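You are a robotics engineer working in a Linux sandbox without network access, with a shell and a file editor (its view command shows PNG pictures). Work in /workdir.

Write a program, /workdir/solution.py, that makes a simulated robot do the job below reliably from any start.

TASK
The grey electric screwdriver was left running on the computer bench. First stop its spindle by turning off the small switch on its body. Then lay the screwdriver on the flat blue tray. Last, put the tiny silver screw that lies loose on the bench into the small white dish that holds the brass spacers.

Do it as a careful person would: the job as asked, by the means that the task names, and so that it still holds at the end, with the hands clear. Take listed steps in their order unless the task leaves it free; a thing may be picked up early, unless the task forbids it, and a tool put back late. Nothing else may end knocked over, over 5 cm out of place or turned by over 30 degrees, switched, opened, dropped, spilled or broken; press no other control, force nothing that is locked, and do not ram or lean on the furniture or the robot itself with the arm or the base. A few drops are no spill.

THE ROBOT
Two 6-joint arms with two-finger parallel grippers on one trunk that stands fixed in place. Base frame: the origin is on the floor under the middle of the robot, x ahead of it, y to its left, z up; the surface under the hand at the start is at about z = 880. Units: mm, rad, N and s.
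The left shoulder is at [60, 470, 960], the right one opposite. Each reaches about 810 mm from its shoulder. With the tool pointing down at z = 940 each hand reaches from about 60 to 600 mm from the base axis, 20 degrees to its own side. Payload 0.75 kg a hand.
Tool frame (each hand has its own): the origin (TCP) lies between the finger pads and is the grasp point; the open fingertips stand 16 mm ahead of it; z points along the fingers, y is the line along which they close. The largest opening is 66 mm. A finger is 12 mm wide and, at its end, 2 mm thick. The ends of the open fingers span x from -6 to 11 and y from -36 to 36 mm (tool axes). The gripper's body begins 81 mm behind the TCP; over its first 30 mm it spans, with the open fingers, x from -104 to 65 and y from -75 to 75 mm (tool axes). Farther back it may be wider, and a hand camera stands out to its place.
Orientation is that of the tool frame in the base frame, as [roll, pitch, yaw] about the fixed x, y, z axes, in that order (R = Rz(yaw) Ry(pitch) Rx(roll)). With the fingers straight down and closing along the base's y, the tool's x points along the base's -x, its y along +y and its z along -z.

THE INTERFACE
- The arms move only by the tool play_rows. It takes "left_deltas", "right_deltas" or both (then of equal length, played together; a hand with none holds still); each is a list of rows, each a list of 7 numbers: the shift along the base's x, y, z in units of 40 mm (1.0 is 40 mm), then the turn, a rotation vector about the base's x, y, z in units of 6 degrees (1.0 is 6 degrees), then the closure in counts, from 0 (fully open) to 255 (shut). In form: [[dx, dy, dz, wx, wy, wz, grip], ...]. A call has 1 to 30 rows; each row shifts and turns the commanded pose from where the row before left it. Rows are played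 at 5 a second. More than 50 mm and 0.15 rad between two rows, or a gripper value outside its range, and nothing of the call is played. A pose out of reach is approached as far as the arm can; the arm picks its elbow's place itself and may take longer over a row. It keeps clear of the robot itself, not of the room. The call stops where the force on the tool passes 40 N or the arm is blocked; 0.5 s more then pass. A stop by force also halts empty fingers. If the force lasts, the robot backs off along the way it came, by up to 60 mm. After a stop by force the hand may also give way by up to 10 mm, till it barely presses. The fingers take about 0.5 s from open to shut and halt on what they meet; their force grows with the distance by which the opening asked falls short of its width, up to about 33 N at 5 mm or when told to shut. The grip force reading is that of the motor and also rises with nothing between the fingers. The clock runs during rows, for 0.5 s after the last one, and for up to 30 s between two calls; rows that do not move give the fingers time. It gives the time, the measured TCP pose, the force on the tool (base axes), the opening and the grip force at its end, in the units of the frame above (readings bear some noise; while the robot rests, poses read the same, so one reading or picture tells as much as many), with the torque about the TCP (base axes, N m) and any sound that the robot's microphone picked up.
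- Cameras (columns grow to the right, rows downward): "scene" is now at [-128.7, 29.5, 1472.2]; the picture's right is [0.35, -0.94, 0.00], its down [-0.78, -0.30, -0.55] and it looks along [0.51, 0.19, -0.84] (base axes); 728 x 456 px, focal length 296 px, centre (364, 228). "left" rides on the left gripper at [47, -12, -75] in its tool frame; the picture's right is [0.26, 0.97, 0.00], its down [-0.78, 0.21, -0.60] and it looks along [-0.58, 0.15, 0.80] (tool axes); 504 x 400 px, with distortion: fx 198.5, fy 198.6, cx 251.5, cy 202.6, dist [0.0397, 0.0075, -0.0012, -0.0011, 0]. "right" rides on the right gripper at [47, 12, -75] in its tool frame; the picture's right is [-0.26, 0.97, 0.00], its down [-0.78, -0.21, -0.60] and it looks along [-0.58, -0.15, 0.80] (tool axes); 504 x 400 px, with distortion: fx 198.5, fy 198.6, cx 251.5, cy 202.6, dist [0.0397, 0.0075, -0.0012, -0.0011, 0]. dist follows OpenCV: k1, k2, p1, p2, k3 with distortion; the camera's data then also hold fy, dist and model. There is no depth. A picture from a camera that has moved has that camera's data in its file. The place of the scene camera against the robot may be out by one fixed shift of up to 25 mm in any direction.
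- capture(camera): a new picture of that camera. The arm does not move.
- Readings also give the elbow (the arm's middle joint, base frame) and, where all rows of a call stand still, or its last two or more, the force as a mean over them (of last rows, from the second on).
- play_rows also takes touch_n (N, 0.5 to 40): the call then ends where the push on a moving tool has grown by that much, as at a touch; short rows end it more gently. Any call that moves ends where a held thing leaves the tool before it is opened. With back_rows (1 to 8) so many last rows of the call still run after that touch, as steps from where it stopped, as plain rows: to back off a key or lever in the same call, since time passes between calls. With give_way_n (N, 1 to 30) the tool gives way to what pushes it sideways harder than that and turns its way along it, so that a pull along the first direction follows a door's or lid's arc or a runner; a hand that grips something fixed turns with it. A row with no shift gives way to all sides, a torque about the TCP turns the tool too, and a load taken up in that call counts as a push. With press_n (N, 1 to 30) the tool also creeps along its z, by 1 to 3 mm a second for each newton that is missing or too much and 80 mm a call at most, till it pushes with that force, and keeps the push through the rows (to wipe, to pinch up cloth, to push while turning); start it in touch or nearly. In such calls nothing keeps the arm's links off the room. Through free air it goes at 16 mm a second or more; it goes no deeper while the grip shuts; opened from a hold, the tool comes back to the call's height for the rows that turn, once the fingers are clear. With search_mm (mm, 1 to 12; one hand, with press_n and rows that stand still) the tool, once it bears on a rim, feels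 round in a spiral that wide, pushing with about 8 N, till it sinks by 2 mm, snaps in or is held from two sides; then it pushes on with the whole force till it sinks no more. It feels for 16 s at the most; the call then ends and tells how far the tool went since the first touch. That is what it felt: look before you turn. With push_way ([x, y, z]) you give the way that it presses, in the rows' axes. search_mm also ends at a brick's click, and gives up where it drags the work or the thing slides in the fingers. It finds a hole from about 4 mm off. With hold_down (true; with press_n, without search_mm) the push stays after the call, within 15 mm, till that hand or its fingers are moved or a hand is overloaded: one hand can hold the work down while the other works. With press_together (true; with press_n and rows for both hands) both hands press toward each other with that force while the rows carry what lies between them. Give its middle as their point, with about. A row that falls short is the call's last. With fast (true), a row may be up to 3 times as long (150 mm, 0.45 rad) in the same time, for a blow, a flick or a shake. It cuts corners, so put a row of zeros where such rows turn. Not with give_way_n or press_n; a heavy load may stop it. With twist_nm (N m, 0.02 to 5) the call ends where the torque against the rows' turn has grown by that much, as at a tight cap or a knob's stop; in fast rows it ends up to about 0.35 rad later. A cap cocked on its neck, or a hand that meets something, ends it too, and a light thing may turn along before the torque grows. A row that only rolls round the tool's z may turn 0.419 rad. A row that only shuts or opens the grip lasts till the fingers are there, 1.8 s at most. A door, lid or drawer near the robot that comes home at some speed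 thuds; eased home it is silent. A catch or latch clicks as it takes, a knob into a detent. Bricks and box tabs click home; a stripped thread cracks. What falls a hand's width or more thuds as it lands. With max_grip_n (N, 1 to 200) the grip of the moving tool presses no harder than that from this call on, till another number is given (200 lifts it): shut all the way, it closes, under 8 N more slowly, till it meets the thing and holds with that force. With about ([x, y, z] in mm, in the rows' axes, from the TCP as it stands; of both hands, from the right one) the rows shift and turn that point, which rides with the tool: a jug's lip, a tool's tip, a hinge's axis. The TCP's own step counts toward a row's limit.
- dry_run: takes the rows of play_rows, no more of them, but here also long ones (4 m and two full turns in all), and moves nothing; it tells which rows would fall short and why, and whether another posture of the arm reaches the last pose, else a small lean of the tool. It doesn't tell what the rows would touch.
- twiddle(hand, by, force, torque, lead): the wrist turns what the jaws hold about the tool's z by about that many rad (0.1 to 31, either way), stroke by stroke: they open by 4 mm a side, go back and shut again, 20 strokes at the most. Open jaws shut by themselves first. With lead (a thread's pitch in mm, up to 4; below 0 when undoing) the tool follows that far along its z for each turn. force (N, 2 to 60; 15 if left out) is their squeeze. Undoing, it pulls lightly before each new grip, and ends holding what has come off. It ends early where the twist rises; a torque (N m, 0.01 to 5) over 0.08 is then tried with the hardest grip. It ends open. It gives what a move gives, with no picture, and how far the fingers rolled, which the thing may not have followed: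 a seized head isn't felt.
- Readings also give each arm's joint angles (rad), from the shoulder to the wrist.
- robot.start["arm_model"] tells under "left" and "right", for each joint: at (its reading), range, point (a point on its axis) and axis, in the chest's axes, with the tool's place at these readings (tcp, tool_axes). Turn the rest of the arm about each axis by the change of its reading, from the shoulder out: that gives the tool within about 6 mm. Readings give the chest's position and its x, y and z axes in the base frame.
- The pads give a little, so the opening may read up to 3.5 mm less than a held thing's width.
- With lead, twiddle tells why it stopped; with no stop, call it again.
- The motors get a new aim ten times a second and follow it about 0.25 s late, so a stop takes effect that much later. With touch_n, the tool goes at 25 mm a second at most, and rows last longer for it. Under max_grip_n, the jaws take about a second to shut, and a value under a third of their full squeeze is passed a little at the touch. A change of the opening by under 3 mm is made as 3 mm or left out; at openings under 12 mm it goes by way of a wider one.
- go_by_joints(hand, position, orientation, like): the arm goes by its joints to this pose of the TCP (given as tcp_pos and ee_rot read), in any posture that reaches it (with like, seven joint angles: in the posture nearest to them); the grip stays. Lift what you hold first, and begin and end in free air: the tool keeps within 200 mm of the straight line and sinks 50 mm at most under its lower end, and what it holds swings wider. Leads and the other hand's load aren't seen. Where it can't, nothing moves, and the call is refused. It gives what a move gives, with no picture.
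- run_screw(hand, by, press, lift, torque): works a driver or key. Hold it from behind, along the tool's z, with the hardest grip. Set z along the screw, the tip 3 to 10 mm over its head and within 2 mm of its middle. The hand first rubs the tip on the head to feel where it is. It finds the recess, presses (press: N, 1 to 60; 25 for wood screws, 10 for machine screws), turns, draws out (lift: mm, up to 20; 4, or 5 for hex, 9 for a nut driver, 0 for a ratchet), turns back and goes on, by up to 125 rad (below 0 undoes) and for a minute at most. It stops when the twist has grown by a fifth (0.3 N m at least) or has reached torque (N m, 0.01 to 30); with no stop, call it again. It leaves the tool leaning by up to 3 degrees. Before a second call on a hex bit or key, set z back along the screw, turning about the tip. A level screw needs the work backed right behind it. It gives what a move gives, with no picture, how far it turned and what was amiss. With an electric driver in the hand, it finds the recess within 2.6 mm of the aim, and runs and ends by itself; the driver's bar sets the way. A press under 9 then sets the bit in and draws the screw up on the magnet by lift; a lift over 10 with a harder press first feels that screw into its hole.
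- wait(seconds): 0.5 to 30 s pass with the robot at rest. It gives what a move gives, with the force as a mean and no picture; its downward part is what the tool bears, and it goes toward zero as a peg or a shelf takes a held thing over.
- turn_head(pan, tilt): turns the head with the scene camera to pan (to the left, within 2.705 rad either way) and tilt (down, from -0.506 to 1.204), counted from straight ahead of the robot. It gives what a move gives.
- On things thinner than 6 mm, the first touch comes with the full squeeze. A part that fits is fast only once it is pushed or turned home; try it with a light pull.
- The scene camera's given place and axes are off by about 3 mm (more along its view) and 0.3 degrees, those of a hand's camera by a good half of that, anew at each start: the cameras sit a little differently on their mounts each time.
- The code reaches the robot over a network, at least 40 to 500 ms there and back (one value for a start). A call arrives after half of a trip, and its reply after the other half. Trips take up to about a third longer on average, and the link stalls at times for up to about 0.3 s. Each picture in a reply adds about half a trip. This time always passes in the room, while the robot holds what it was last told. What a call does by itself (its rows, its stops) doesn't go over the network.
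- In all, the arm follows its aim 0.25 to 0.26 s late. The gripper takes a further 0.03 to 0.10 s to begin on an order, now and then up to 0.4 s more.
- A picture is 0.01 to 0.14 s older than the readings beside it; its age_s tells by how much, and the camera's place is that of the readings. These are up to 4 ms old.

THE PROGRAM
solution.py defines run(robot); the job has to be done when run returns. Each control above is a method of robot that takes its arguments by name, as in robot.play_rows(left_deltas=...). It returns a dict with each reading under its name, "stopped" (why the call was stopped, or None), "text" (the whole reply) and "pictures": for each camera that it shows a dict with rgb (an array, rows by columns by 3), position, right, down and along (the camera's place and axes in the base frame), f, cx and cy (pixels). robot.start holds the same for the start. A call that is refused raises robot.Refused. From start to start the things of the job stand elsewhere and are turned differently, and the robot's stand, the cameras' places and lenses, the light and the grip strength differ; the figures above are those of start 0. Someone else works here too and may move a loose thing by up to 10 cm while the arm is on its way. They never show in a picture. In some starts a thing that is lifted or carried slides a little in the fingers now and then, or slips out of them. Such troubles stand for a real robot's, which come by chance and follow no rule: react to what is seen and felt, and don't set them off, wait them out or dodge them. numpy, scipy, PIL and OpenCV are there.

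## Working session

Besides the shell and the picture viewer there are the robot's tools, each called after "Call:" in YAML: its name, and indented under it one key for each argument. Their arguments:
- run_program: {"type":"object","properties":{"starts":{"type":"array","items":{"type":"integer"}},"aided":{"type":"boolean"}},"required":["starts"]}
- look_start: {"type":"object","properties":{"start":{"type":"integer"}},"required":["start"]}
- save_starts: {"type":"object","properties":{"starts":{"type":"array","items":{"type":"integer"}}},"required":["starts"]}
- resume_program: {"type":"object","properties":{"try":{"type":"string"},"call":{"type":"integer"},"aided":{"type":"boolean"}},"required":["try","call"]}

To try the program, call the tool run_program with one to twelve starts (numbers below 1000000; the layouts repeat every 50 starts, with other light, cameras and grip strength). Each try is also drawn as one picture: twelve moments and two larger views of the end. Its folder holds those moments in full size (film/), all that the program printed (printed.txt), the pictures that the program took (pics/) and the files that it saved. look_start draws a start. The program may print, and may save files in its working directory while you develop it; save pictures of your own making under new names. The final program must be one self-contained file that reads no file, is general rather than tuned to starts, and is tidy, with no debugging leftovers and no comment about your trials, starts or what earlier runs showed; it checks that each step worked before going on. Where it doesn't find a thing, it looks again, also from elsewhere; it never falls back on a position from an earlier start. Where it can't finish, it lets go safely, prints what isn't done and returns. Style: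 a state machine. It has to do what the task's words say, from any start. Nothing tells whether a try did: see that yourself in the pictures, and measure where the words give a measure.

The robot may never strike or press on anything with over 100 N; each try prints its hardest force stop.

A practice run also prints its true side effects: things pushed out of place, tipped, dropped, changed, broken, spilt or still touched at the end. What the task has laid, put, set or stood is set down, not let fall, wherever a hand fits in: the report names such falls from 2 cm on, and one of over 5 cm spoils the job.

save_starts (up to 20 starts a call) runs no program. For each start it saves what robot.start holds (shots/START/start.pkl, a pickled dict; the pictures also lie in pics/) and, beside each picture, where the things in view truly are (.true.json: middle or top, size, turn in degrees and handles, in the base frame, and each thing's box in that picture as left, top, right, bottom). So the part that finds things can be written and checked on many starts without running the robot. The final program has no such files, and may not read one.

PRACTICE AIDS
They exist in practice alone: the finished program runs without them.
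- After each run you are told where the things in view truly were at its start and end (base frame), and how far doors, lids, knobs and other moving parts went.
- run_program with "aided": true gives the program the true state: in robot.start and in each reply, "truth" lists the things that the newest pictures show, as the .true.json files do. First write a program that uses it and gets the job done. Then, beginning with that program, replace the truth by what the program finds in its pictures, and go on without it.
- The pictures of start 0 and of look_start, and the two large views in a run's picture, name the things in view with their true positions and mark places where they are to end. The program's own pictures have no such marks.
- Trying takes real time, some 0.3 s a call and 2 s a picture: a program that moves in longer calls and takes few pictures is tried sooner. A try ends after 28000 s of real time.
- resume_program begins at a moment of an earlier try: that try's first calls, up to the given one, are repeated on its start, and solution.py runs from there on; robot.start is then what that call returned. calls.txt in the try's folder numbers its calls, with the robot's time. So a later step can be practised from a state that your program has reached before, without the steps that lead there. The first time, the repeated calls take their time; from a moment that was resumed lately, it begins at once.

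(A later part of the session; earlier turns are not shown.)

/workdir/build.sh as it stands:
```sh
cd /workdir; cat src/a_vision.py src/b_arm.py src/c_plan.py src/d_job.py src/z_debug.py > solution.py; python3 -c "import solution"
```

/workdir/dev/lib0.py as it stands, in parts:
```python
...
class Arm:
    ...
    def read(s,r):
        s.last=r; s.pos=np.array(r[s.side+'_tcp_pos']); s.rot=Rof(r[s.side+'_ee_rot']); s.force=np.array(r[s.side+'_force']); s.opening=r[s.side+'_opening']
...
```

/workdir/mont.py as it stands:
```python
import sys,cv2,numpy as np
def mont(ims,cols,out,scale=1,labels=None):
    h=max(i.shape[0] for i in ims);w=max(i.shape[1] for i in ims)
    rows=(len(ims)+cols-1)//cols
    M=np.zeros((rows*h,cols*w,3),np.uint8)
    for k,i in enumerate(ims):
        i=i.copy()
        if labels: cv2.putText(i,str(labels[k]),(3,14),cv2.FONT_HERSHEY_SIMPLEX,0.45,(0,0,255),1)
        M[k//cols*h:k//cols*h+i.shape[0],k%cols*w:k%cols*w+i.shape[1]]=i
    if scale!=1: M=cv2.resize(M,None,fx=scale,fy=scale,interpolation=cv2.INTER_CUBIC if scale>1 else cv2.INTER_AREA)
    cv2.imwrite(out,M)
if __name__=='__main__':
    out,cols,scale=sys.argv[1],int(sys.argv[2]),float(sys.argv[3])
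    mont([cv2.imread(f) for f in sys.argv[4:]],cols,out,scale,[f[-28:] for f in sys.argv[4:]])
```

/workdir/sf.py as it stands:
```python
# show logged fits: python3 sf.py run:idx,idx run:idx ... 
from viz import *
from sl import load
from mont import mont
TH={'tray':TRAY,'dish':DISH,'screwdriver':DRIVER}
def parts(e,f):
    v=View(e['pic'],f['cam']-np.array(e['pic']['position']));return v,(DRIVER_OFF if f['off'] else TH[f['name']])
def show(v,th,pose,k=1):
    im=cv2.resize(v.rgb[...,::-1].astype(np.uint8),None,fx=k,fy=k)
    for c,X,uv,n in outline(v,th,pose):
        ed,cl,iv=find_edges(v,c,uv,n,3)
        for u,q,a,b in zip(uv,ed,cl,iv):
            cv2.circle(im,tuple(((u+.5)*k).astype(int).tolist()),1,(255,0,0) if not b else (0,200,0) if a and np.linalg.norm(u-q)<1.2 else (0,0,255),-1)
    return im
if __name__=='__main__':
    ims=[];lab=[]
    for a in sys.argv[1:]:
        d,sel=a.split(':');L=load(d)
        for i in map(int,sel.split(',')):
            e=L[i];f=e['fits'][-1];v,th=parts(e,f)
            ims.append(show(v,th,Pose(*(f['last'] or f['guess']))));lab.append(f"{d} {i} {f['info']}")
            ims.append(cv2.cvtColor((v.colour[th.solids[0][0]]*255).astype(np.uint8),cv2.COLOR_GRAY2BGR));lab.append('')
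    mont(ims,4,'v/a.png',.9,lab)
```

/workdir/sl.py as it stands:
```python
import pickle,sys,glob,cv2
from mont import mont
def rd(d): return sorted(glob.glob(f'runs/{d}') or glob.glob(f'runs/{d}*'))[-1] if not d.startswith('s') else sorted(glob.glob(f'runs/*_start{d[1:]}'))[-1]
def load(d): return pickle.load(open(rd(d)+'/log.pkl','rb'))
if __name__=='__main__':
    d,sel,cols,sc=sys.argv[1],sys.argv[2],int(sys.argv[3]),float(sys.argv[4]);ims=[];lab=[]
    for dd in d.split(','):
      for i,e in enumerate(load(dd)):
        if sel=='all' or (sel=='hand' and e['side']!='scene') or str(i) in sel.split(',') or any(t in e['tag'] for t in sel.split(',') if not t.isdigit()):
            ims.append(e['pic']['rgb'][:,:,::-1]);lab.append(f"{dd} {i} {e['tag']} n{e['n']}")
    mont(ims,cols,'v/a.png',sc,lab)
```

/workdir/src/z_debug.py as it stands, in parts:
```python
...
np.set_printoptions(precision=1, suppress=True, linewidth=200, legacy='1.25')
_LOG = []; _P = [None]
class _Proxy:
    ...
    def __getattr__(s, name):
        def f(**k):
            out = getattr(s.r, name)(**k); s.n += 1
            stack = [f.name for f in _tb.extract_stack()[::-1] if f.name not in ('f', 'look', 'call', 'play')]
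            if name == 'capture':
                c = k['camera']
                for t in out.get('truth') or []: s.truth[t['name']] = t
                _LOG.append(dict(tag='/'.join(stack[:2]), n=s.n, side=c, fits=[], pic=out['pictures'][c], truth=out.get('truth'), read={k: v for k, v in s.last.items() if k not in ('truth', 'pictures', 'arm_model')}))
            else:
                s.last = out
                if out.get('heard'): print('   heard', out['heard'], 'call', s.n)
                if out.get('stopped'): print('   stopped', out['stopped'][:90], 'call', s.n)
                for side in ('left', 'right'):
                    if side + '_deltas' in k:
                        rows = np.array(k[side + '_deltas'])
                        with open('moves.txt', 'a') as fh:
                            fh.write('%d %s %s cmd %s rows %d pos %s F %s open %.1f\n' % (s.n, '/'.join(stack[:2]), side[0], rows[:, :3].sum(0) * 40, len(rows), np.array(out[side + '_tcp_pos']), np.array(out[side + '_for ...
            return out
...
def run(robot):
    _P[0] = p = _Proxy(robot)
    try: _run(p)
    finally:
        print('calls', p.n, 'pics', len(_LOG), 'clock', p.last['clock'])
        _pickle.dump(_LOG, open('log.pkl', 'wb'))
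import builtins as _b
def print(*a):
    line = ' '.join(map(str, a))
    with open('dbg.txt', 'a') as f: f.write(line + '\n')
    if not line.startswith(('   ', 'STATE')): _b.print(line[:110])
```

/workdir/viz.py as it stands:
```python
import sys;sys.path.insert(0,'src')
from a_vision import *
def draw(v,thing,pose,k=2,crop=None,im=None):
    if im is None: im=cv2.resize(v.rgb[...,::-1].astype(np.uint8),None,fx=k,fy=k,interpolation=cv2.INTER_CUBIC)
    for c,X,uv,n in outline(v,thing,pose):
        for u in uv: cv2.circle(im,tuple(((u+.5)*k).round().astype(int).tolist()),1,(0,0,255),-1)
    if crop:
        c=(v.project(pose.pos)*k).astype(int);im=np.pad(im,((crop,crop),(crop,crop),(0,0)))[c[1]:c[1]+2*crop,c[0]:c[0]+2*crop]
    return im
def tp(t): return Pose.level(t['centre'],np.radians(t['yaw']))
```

View /workdir/runs/017_start8/film.png

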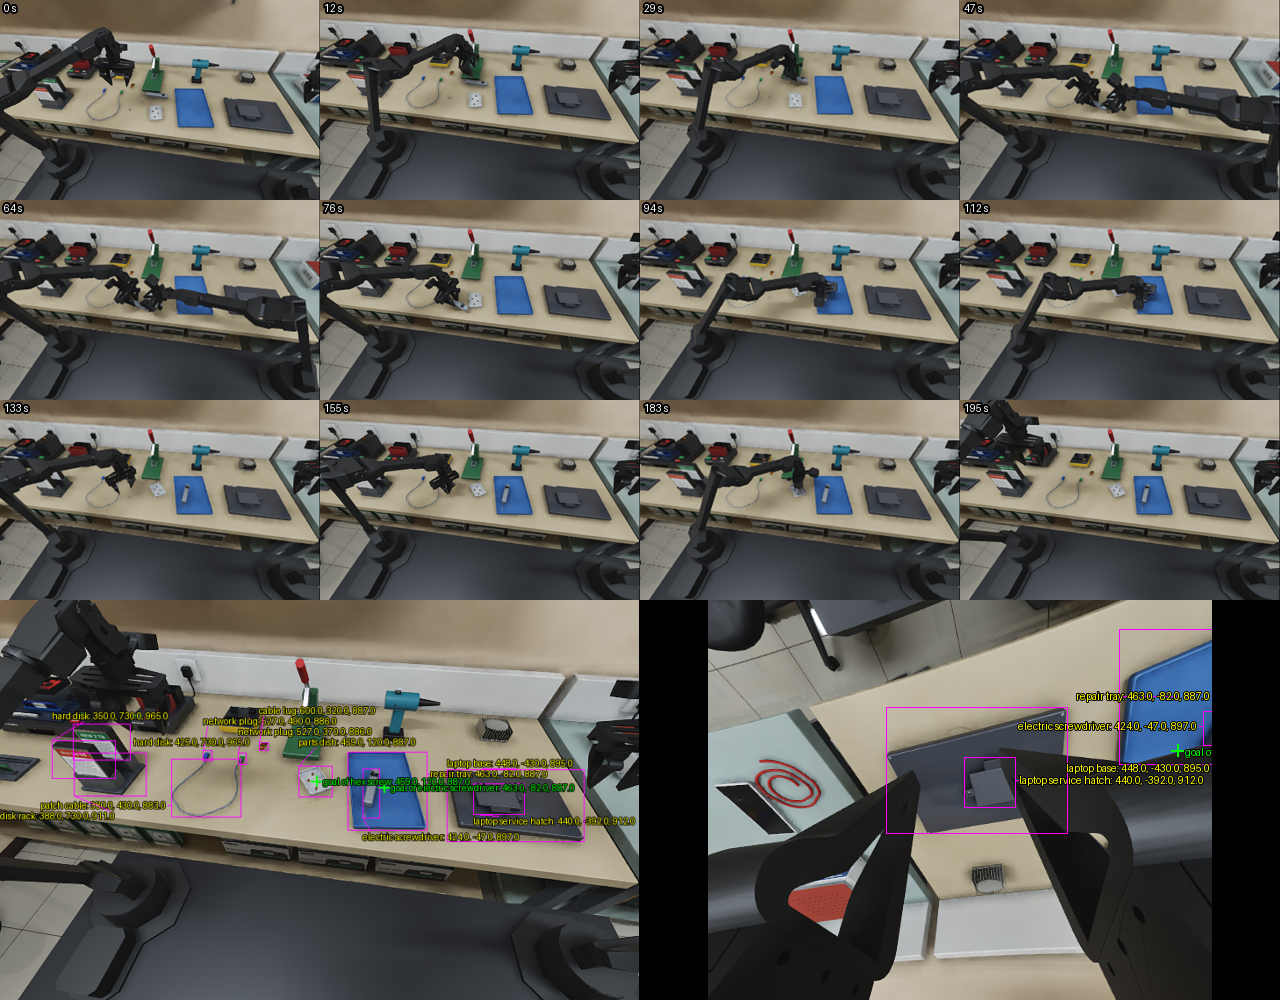

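```bash
cd /workdir && ls runs/017_start8/film; python3 - <<'EOF'
from sl import load
for i,e in enumerate(load('017_start8')): print(i,e['tag'],e['side'],e['n'],end=' | ')
EOF
python3 sl.py 017_start8 0,6,7,8,9,10,11,12,13,14,15,16 4 0.9; grep -E "^(4[0-9]|5[0-9]|7[0-9]|8[0-9]) " runs/017_start8/moves.txt | cut -c1-130
```

```text
00_0s.png
01_12s.png
02_29s.png
03_47s.png
04_64s.png
05_76s.png
06_94s.png
07_112s.png
08_133s.png
09_155s.png
10_183s.png
11_195s.png
0 survey/run scene 4 | 1 take_driver/run left 8 | 2 take_driver/run scene 9 | 3 take_driver/run left 14 | 4 take_driver/run left 19 | 5 look_at_held/go_on_with_driver left 32 | 6 look_at_held/show_switch left 36 | 7 flip_switch/run right 40 | 8 flip_switch/run right 45 | 9 flip_switch/run right 49 | 10 look_at_held/flip_switch left 73 | 11 look_at_held/go_on_with_driver left 76 | 12 glance/lay_driver scene 77 | 13 look_at_held/lay_driver left 81 | 14 survey/run scene 117 | 15 seek_screw/run left 120 | 16 take_screw/run left 123 | 17 take_screw/run left 126 | 18 take_screw/run left 130 | 19 take_screw/run left 145 | 20 take_screw/run left 149 | 21 glance/hover_over_dish scene 150 | 22 hover_over_dish/place_screw left 156 | 23 place_screw/run left 160 | 24 place_screw/run left 164 | 25 glance/hover_over_dish scene 183 | 26 hover_over_dish/check_dish left 186 | 27 survey/run scene 190 | 41 move/flip_switch r cmd [  5.9  -8.8 -10.6] rows 1 pos [291.6 141.2 982.9] F [4 8 3] open 44.0
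42 move/flip_switch r cmd [ 2.6 -4.7  4.6] rows 1 pos [296.4 136.5 976.6] F [ 6 15 -2] open 44.0
43 move/flip_switch r cmd [-2.2  0.  10.9] rows 1 pos [296.2 134.6 976.1] F [ 1  2 -9] open 44.0
44 move/flip_switch r cmd [-2.   1.9 11.4] rows 1 pos [294.3 137.2 987.5] F [  1   1 -10] open 44.0
46 move/flip_switch r cmd [  4.9  17.  -13.5] rows 2 pos [ 296.9  152.3 1001.7] F [ -7 -16   1] open 44.0
47 move/flip_switch r cmd [  2.3   1.9 -27.7] rows 1 pos [298.6 156.8 982.1] F [1 2 5] open 44.0
48 move/flip_switch r cmd [ 0.6 -2.6 -8.1] rows 1 pos [298.1 154.  972.9] F [2 2 4] open 44.0
50 move/flip_switch r cmd [ 3.5  5.6 -8.1] rows 1 pos [301.6 158.  960.6] F [ -8 -17  -1] open 44.0
51 move/flip_switch r cmd [0.  1.6 4.2] rows 1 pos [302.1 159.  962.4] F [ -8 -18  -1] open 44.0
52 move/flip_switch r cmd [-0.5  0.6  2.4] rows 1 pos [302.9 160.4 966.4] F [ -8 -18   0] open 44.0
53 move/flip_switch r cmd [-1.3 -0.8 -1.6] rows 1 pos [303.  160.5 966.3] F [2 2 4] open 44.0
54 move/flip_switch r cmd [-1.4 -0.9 -1.5] rows 1 pos [302.1 159.4 962.6] F [3 5 4] open 44.0
55 move/flip_switch r cmd [-0.5  0.2  2.2] rows 1 pos [301.3 158.7 960.9] F [4 5 2] open 44.0
56 move/flip_switch r cmd [0.3 0.9 3.9] rows 1 pos [300.4 158.1 959.4] F [ -5 -12  -3] open 44.0
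57 move/flip_switch r cmd [1.2 1.5 5.4] rows 1 pos [300.9 160.  964.9] F [ -6 -13  -3] open 44.0
58 flip_switch/run r cmd [ 3.8 -1.2  0.1] rows 1 pos [302.5 159.6 965.9] F [ -7 -13  -3] open 44.0
59 flip_switch/run r cmd [ 3.8 -1.2 -0.7] rows 1 pos [307.2 159.3 969.8] F [ -9 -16  -1] open 44.0
70 flip_switch/run r cmd [ 4.1 -0.3  0.3] rows 1 pos [322.4 159.3 964.6] F [-15 -14   4] open 44.8
71 flip_switch/run r cmd [ 4.  -0.7  0.2] rows 1 pos [327.3 158.7 964. ] F [-19 -14   6] open 45.5
72 move/flip_switch r cmd [-23.4 -16.6  25.9] rows 4 pos [318.8 135.5 958. ] F [ 6 18 -3] open 44.4
74 move/flip_switch r cmd [-20.4 -22.9  91.8] rows 4 pos [ 313.6  111.9 1050.7] F [ 7 12 -2] open 44.0
75 move/park r cmd [ -33.6 -531.9   99.3] rows 18 pos [ 283.8 -420.9 1170.3] F [ 3  1 -7] open 44.0
78 move/carry l cmd [ 111.5 -198.8   -3.4] rows 30 pos [409.7  17.8 944.7] F [-14  19  -6] open 25.5
79 move/carry l cmd [ 33.5 -59.6  -1. ] rows 9 pos [443.8 -41.8 941.8] F [-17  26  -6] open 25.5
80 move/carry l cmd [ 3.2 -3.7  0.9] rows 1 pos [446.9 -46.3 941.8] F [-17  27  -7] open 25.5
82 move/carry l cmd [ 2.4  4.2 -1.2] rows 1 pos [447.8 -44.7 926.5] F [ 13 -21   1] open 25.5
83 move/carry l cmd [ 1.5  2.6 14.1] rows 1 pos [448.2 -40.  925. ] F [ -3   3 -12] open 25.5
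84 move/carry l cmd [ 1.1 -2.1 15.6] rows 1 pos [449.3 -41.3 941.3] F [ -3   4 -11] open 25.5
85 move/touch_down l cmd [  0.   -0.8 -29.5] rows 3 pos [449.8 -42.4 914.7] F [ 20 -29  -3] open 25.5
86 touch_down/set_driver_down l cmd [-0.3  0.2 -2. ] rows 1 pos [450.6 -42.8 915.8] F [ 18 -27  -2] open 25.5
87 touch_down/set_driver_down l cmd [-0.8  0.4 -2. ] rows 1 pos [450.8 -42.9 915.8] F [ 18 -25  -1] open 25.5
88 touch_down/set_driver_down l cmd [-0.9  0.5 -2. ] rows 1 pos [450.6 -42.2 913.7] F [ 18 -25  -2] open 25.5
89 touch_down/set_driver_down l cmd [-0.8  0.1 -2. ] rows 1 pos [449.9 -42.1 911.8] F [ 16 -23  -1] open 25.5
```

View /workdir/v/a.png

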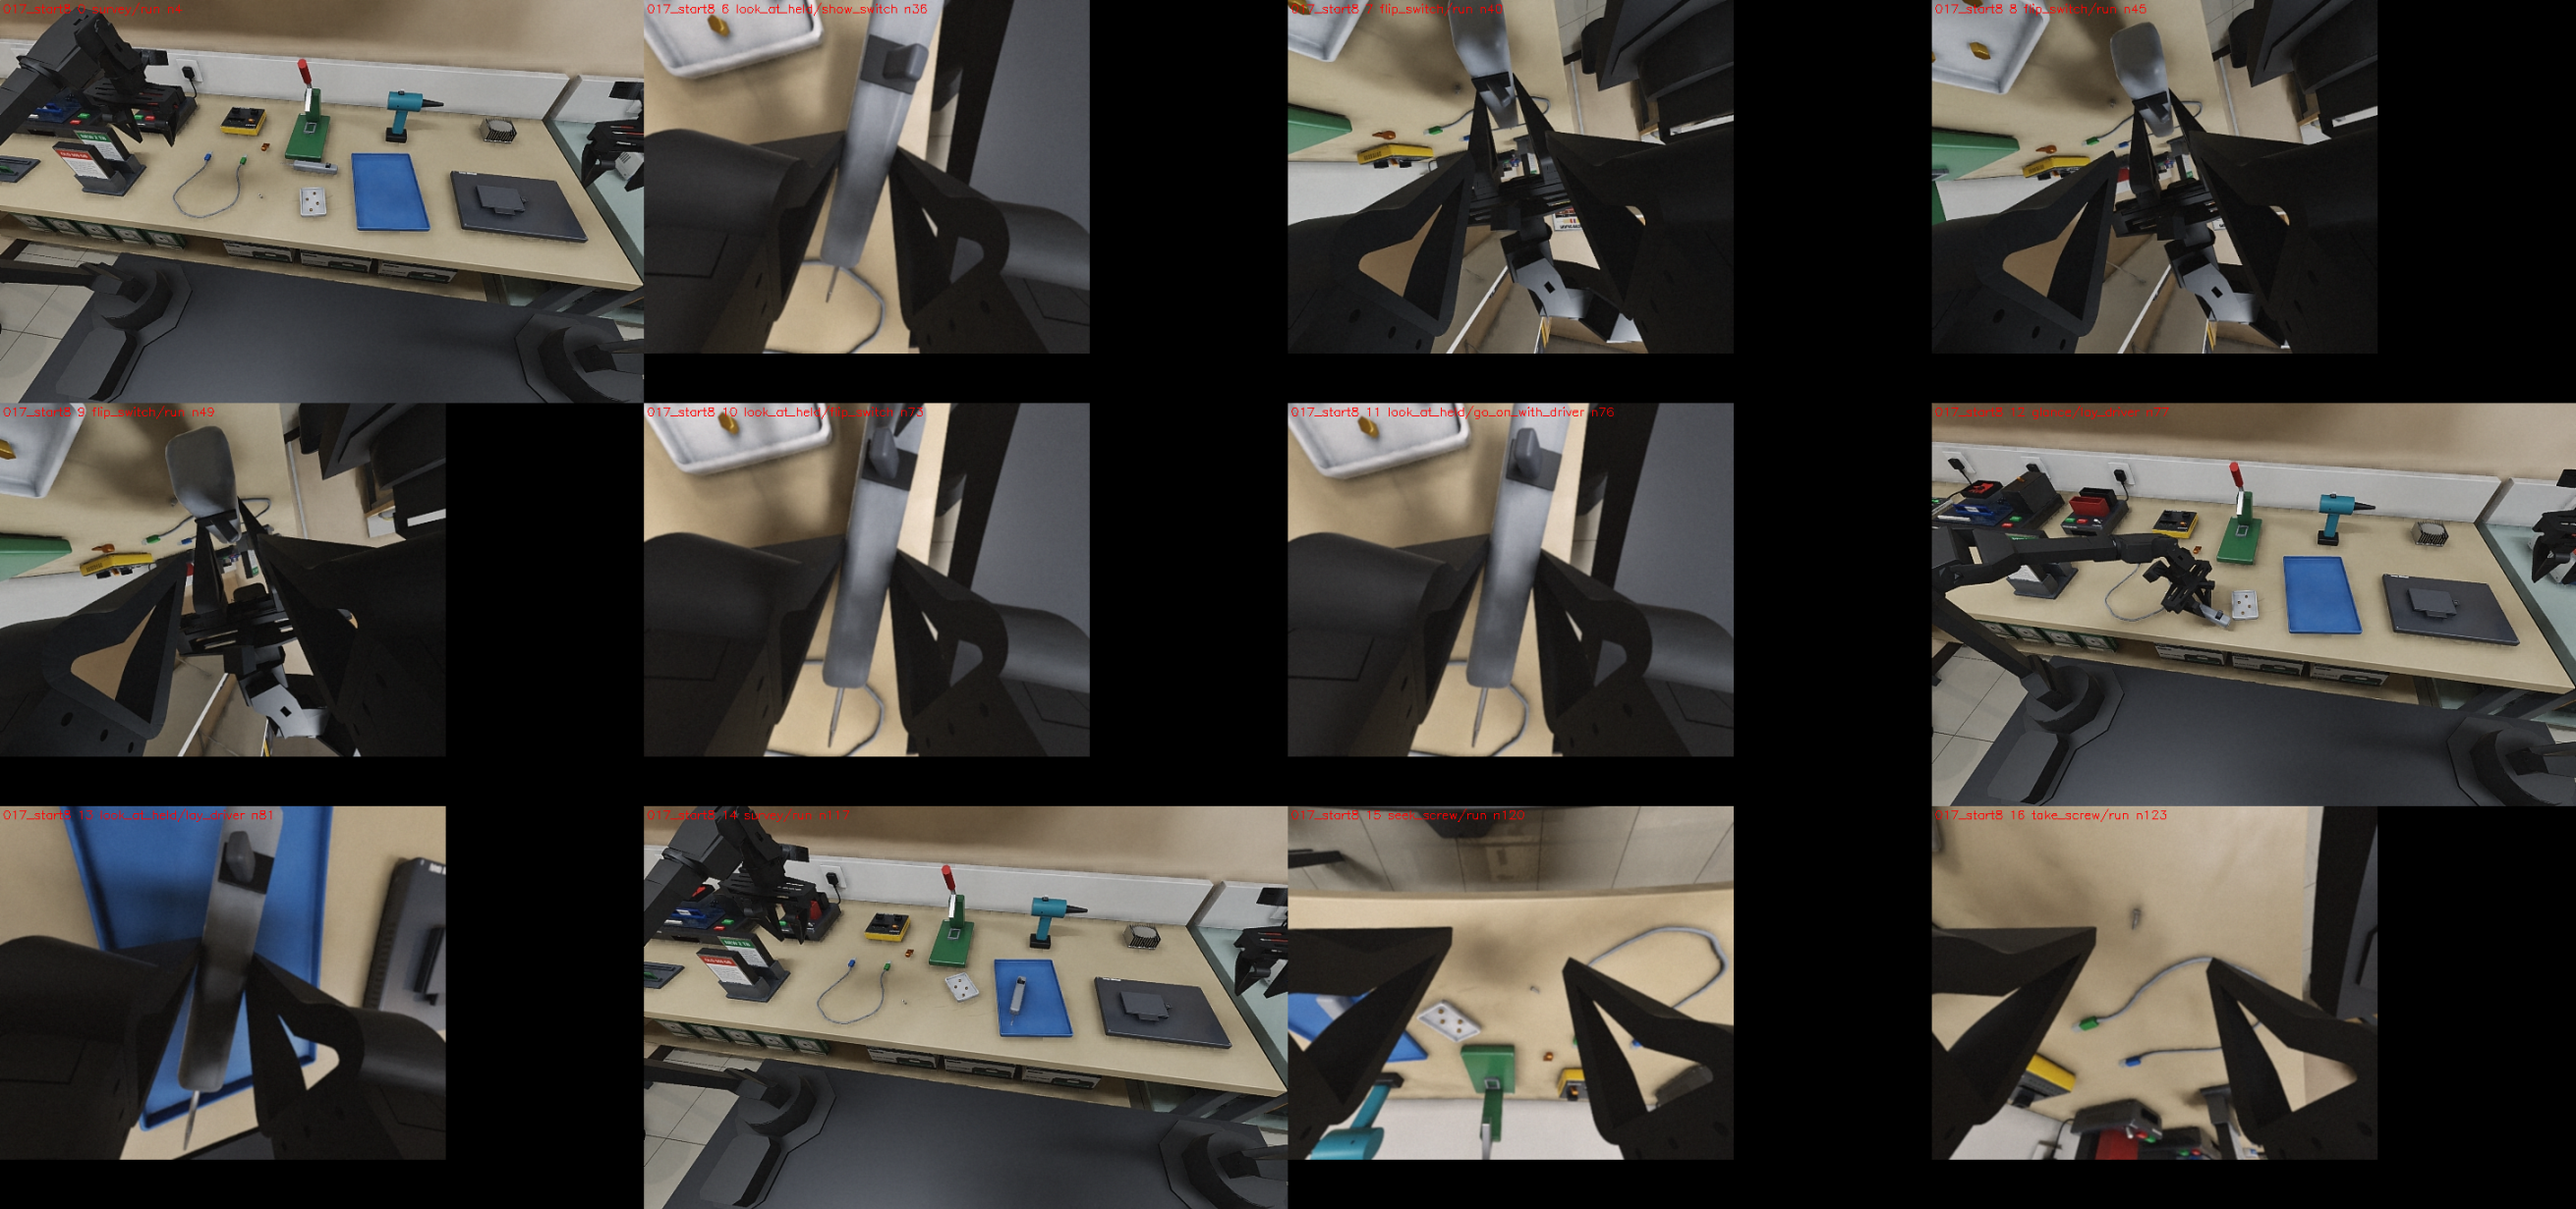

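```bash
cd /workdir && grep -l "left the tool" runs/*/dbg.txt runs/*/printed.txt; head -c 600 runs/014_start6/printed.txt; echo; python3 - <<'EOF'
from sl import load
for d in ('017_start1','017_start17'):
  for i,e in enumerate(load(d)): print(i,e['tag'].replace('/run',''),e['side'][0],end=' | ')
  print()
EOF
grep -n -B6 -A3 Trouble runs/017_start17/dbg.txt | cut -c1-200; grep -n -B4 -A6 Trouble runs/017_start12/dbg.txt | cut -c1-200
```

```text
runs/014_start6/dbg.txt
runs/017_start1/dbg.txt
runs/014_start6/printed.txt
runs/017_start1/printed.txt
pick left 0.0 (-0.0, array([ 0.3, -0. ])) 0.0
Trouble: the left arm stopped: stopped in row 1 (left hand): the held thing left the tool; the commanded pose is now the measured one
pick left 0.5 (-0.0, array([ 0.3, -0. ])) 0.0
pick right 0.2 (-0.0, array([ 0.2, -0. ])) 0.0
Trouble: the screwdriver is not where it was
pick right 0.2 (-0.0, array([ 0.2, -0. ])) 0.0
Trouble: the screwdriver is not where it was
pick right 0.2 (-0.0, array([ 0.2, -0. ])) 0.0
Trouble: the screwdriver is not where it was
pick right 0.2 (-0.0, array([ 0.2, -0. ])) 0.0
Trouble: the screwdriver is not where it was
pick r
0 survey s | 1 take_driver l | 2 take_driver s | 3 take_driver l | 4 take_driver l | 5 look_at_held/go_on_with_driver l | 6 look_at_held/show_switch l | 7 flip_switch r | 8 flip_switch r | 9 flip_switch r | 10 look_at_held/flip_switch l | 11 look_at_held/go_on_with_driver l | 12 glance/lay_driver s | 13 survey s | 14 take_driver l | 15 take_driver s | 16 take_driver l | 17 take_driver l | 18 look_at_held/go_on_with_driver l | 19 glance/lay_driver s | 20 survey s | 21 take_driver l | 22 survey s | 23 take_driver l | 24 survey s | 25 take_driver l | 26 survey s | 27 take_driver l | 28 survey s | 29 take_driver l | 30 survey s | 31 take_driver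 l | 32 survey s | 33 take_driver l | 34 survey s | 35 take_driver l | 
0 survey s | 1 take_driver l | 2 take_driver s | 3 take_driver l | 4 take_driver l | 5 look_at_held/go_on_with_driver l | 6 look_at_held/show_switch l | 7 flip_switch r | 8 flip_switch r | 9 flip_switch r | 10 look_at_held/flip_switch l | 11 flip_switch r | 12 flip_switch r | 13 flip_switch r | 14 look_at_held/go_on_with_driver l | 15 look_at_held/show_switch l | 16 flip_switch r | 17 flip_switch r | 18 flip_switch r | 19 look_at_held/go_on_with_driver l | 20 glance/lay_driver s | 21 survey s | 22 take_driver r | 23 take_driver s | 24 take_driver r | 25 take_driver r | 26 look_at_held/go_on_with_driver r | 27 glance/lay_driver s | 28 look_at_held/lay_driver r | 29 survey s | 30 seek_screw l | 31 take_screw l | 32 take_screw l | 33 take_screw l | 34 take_screw l | 35 take_screw l | 36 survey s | 37 seek_screw l | 38 take_screw l | 39 take_screw l | 40 take_screw l | 41 take_screw l | 42 take_screw l | 43 glance/hover_over_dish s | 44 hover_over_dish/place_screw l | 45 place_screw l | 46 place_screw l | 47 glance/hover_over_dish s | 48 hover_over_dish/check_dish l | 49 survey s | 
18-   sweep 0,1/-2 -0,-0/1 4,-1/1 7,-1/2 8,-1/3 9,-1/4 10,-3/4 11,-3/5 11,-4/6 12,-4/8 19,-3/8 25.5
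19-   held [ 7.8 -0.9 -0.9] [2.  1.7 1.3] (106, 186, 249) lean 0.12
20-STATE flip_switch 93.1
21-   air (69, 100, 114) (array([ 1. , -6.5, 10.9]), array([ 0.5, -6. , -2.3]))
22-   air (71, 103, 114) (array([ 0.1, -1.4,  0.8]), array([ 0. , -0.2, -0.9]))
23-   air (62, 111, 123) None
24:Trouble: the switch is not in sight
25-STATE recover 102.7
26-STATE go_on_with_driver 108.8
27-   held [-2.1 -0.1  1.3] [-0.   0.7  0.1] (139, 209, 257) lean 0.05
--
29-   show 0.1 [420. 180. 942.] 60
30-   held [-0.3  0.4  0.1] [-0.  -0.2 -0. ] (134, 208, 258) lean -0.09
31-STATE flip_switch 118.0
32-   air (79, 106, 118) (array([ 1.9, -6.1,  7.1]), array([ 1.2, -3.1, -3.1]))
33-   air (71, 104, 116) (array([-0.1, -0.1,  1.2]), array([-0.1, -0.1, -0.2]))
34-   air (68, 118, 129) None
35:Trouble: the switch is not in sight
36-STATE recover 129.7
37-STATE go_on_with_driver 135.6
38-   held [-0.2 -0.6  0.1] [-0.2  0.2  0.6] (128, 208, 259) lean -0.10
--
62-STATE take_screw 260.5
63-   see 0.74 [ 3.  -1.8] 4
64-   see 0.76 [-0.1  1. ] -1
65-   gap 0.0 [4. 0. 0.] 24
66-   down 1.7/6 -0.3/6 -1.9/7 -2.3/14 -2.3/16 [ 0.  -0.1 -2.2] 5.8
67-   pinch 0.0 880.5
68:Trouble: the fingers missed the screw
69-STATE recover 290.4
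70-STATE survey 292.9
71-STATE seek_screw 299.0
3-   pick left None (-0.0, array([-0.4, -0. ])) 0.3
4-   unmoved True (24, 36, 45)
5-   fit [-7.8  0.4  2.1] 1 (110, 124, 163)
6-   fit None None None
7:Trouble: the screwdriver has moved
8-STATE recover 22.9
9-STATE survey 25.6
10-STATE take_driver 32.1
11-   pick left 2.6 (-0.0, array([-0., -0.])) 0.15
12-   unmoved True (40, 45, 47)
13-   fit [ 1.2 -0.7 -1. ] 5 (124, 165, 172)
--
51-STATE take_screw 189.9
52-   see 0.76 [113.6  56.3] -74
53-   see 0.21 [ 12.3 -59.4] -164
54-   see 0.52 [112.9  56.6] -77
55:Trouble: the screw is not where it seemed to be
56-STATE recover 196.3
57-STATE survey 198.6
58-STATE seek_screw 204.2
59-   lookout [245.  60.] 0.78 [350.7 128. ]
60-STATE take_screw 209.5
61-   see 0.87 [ 2.7 -1.1] 0
```

```bash
cd /workdir && python3 sf.py 017_start17:5,10,13,14,15,19; cp v/a.png v/b.png; python3 sl.py 017_start1 19,20,21,35 2 1.0;  sed -n 1,24p runs/017_start17/dbg.txt | cut -c1-200
```

```text
STATE survey 0.0
STATE take_driver 7.0
   pick left 9.3 (-0.0, array([-0., -0.])) 0.3
   unmoved False (25, 42, 50)
   fit [-1.8  2.3  1.1] 2 (140, 153, 167)
   fit [-3.4  2.4  1.9] 2 (171, 199, 249)
   grip 27.1 [-19.9  -0.5  11.4] [0. 0. 0.] 879
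STATE go_on_with_driver 54.7
   held [-0.2  1.8 -2.6] [-0.  -1.7 -0.2] (137, 210, 268) lean 0.64
STATE show_switch 54.7
   show 1.8 [420. 180. 937.] 60
   held [-1.   0.5 -0.6] [0.1 0.6 0.1] (137, 212, 267) lean 0.57
STATE flip_switch 69.4
   air (77, 96, 106) (array([10.1, -7.7, 11.5]), array([-1.4, -3.2, -1.3]))
   air (72, 105, 119) (array([-0.7,  0.5,  1.1]), array([ 0.1, -1.5,  0.2]))
   air (90, 114, 124) (array([-0.8, -0.6,  0.5]), array([-0.7,  3.7, -1.2]))
   heard click call 68
   sweep 0,1/-2 -0,-0/1 4,-1/1 7,-1/2 8,-1/3 9,-1/4 10,-3/4 11,-3/5 11,-4/6 12,-4/8 19,-3/8 25.5
   held [ 7.8 -0.9 -0.9] [2.  1.7 1.3] (106, 186, 249) lean 0.12
STATE flip_switch 93.1
   air (69, 100, 114) (array([ 1. , -6.5, 10.9]), array([ 0.5, -6. , -2.3]))
   air (71, 103, 114) (array([ 0.1, -1.4,  0.8]), array([ 0. , -0.2, -0.9]))
   air (62, 111, 123) None
Trouble: the switch is not in sight
```

View /workdir/v/b.png

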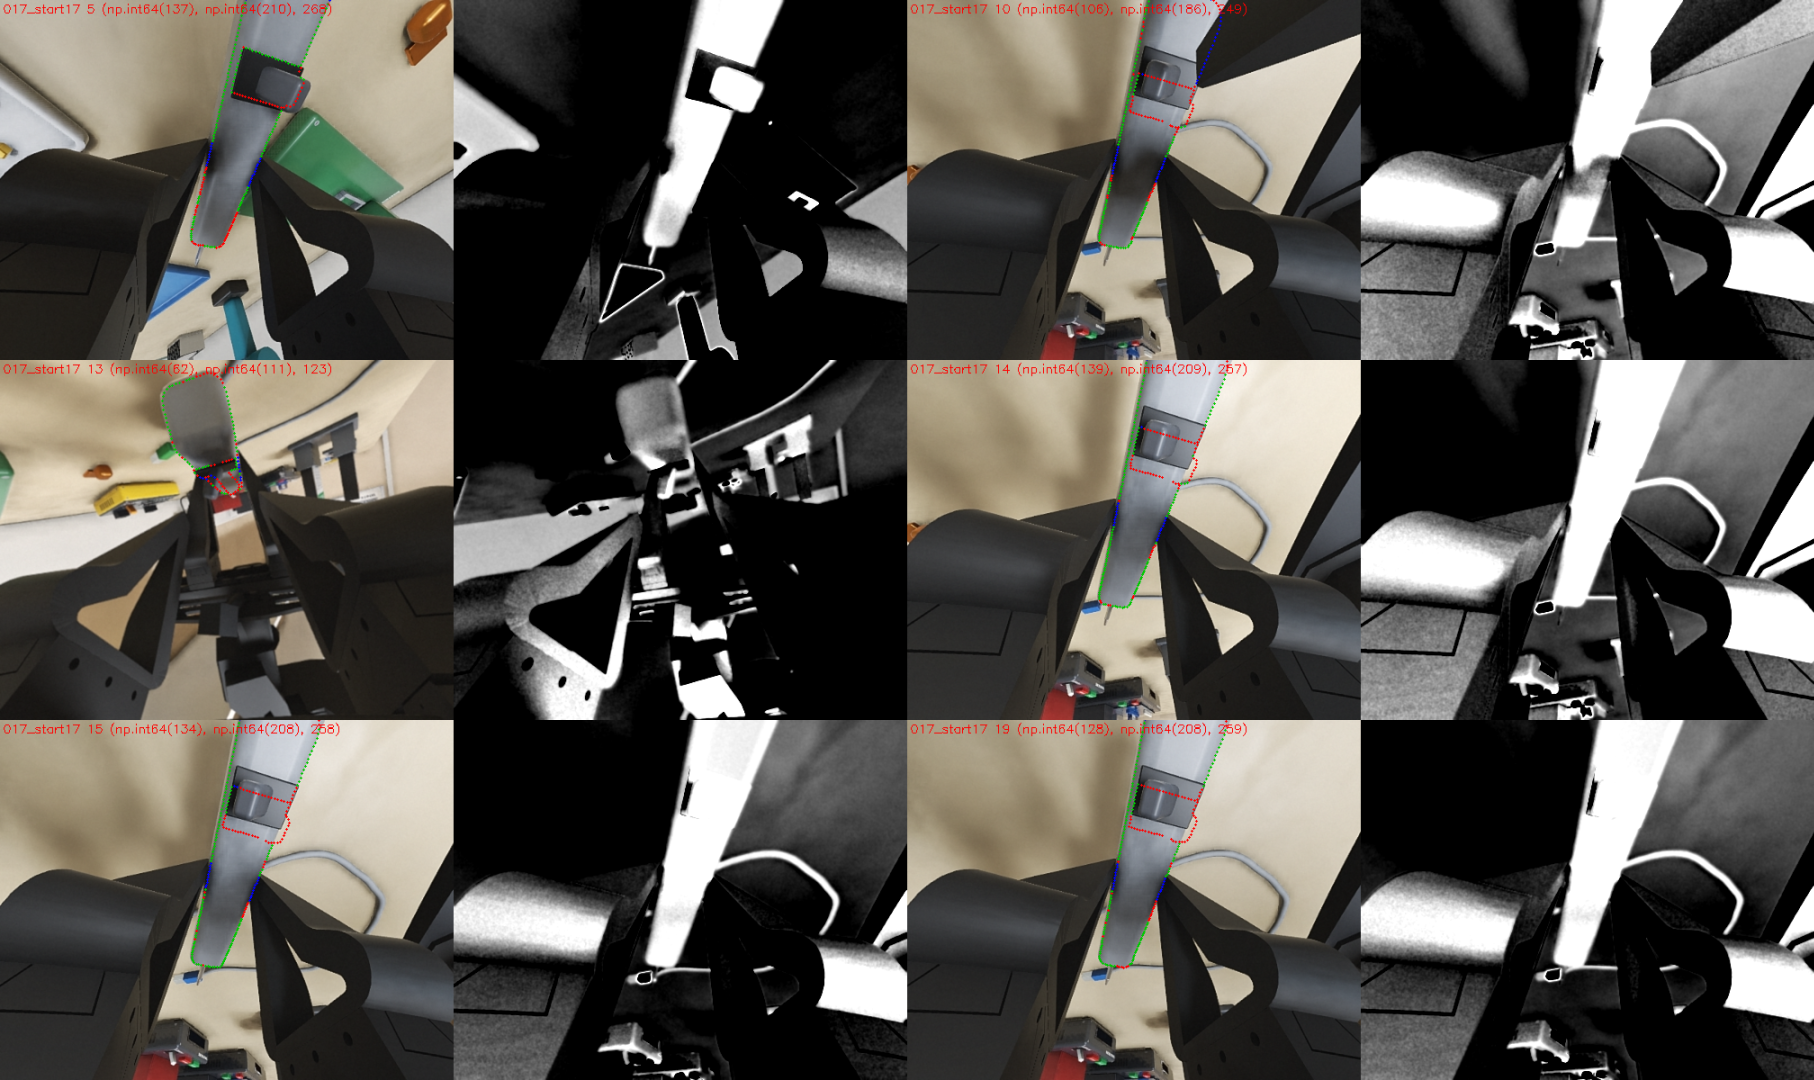

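View /workdir/v/a.png

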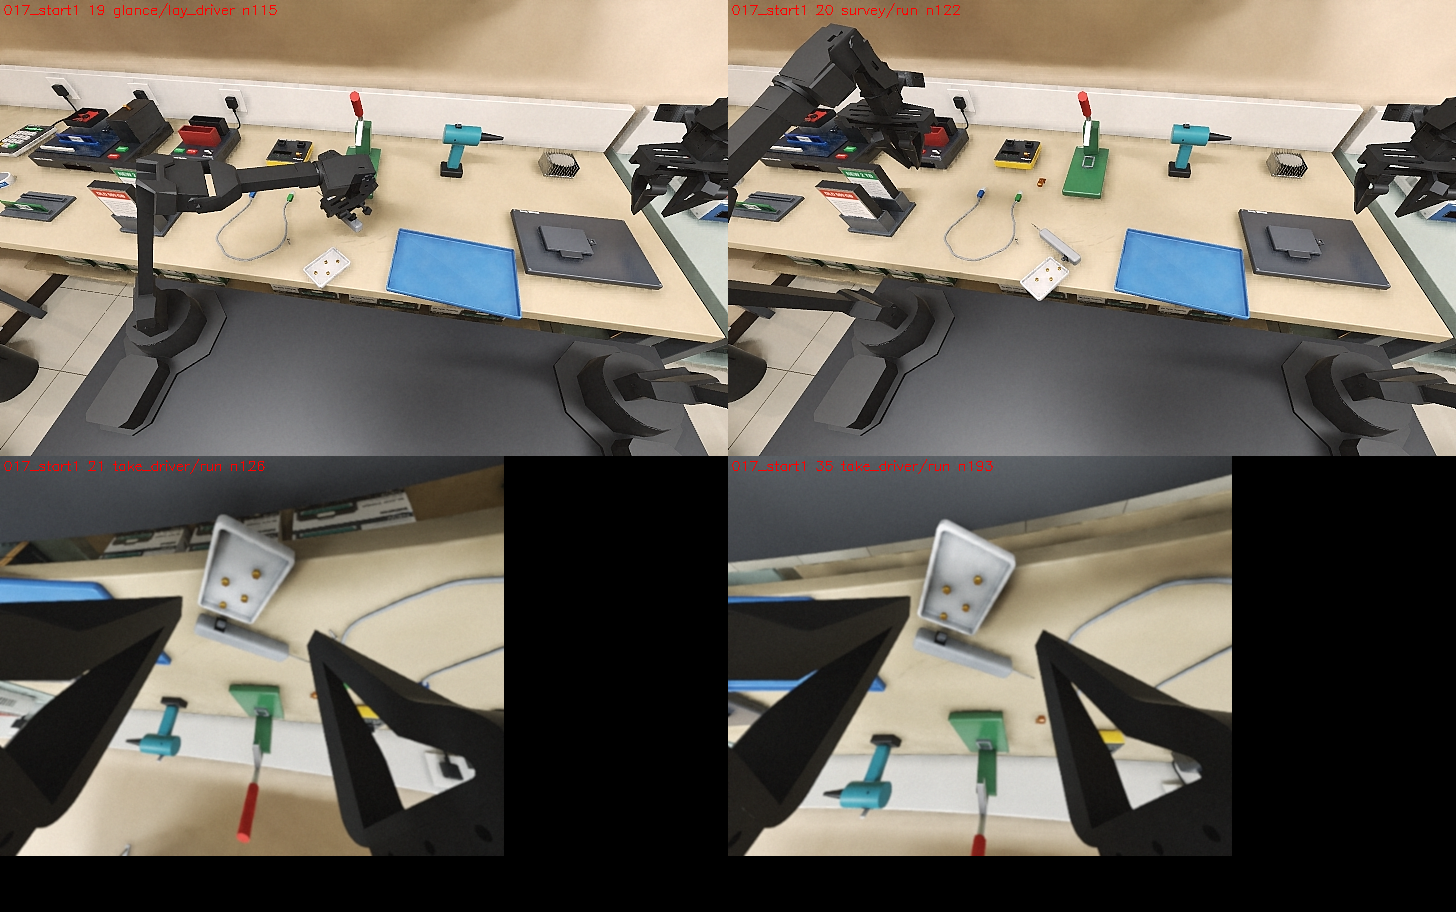

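```bash
cd /workdir && python3 - <<'EOF'
import pickle,numpy as np
st=pickle.load(open('shots/0/start.pkl','rb'))
print(st.keys())
m=st['arm_model']
print(type(m),m.keys())
for k,v in m['left'].items():
    if isinstance(v,list) and isinstance(v[0],dict):
        for j in v: print(j)
    else: print(k,v)
EOF
python3 - <<'EOF'
s=open('/workdir/src/z_debug.py').read()
s=s.replace("                s.last = out\n","                s.last = out; _CALLS.append((s.n, name, stack[:3], k, {a: b for a, b in out.items() if a not in ('truth', 'pictures', 'arm_model', 'text')}))\n")
s=s.replace("_LOG = []; ","_LOG = []; _CALLS = []; ")
s=s.replace("        _pickle.dump(_LOG, open('log.pkl', 'wb'))","        _pickle.dump(_LOG, open('log.pkl', 'wb')); _pickle.dump(({a: b for a, b in p.start.items() if a != 'pictures'}, _CALLS), open('calls.pkl', 'wb'))")
open('/workdir/src/z_debug.py','w').write(s)
EOF
sh build.sh
```

```text
dict_keys(['stopped', 'text', 'clock', 'left_tcp_pos', 'left_ee_rot', 'left_force', 'left_torque', 'left_opening', 'left_gripper_force', 'left_joint angles', 'left_elbow', 'right_tcp_pos', 'right_ee_rot', 'right_force', 'right_torque', 'right_opening', 'right_gripper_force', 'right_joint angles', 'right_elbow', 'chest position', 'chest axes', 'head pan, tilt', 'pictures', 'arm_model'])
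<class 'dict'> dict_keys(['left', 'right'])
at [0.48538, -0.32638, 0.0, 1.67377, -0.0014, 1.8031, 0.48398]
range [[-3.05433, 3.05433], [-1.81514, 1.22173], [0.0, 0.0], [0.03491, 3.10669], [-3.05433, 3.05433], [-1.8326, 2.19911], [-3.05433, 3.05433]]
point [[60.0, 470.0, -48.0], [60.0, 470.0, 0.0], [60.0, 470.0, 0.0], [24.8, 488.6, 303.3], [197.3, 397.6, 347.6], [283.6, 352.1, 369.7], [282.8, 352.6, 265.0]]
axis [[0.0, 0.0, -1.0], [0.4666, 0.8845, 0.0], [0.0, 0.0, 0.0], [0.4666, 0.8845, 0.0], [-0.8625, 0.455, -0.2215], [0.4663, 0.8846, 0.0014], [0.0072, -0.0054, 1.0]]
slides [False, False, False, False, False, False, False]
tcp [282.2, 353.1, 170.0]
tool_axes [[-1.0, 0.0002, 0.0065], [0.0003, 1.0, 0.0054], [-0.0065, 0.0054, -1.0]]
```

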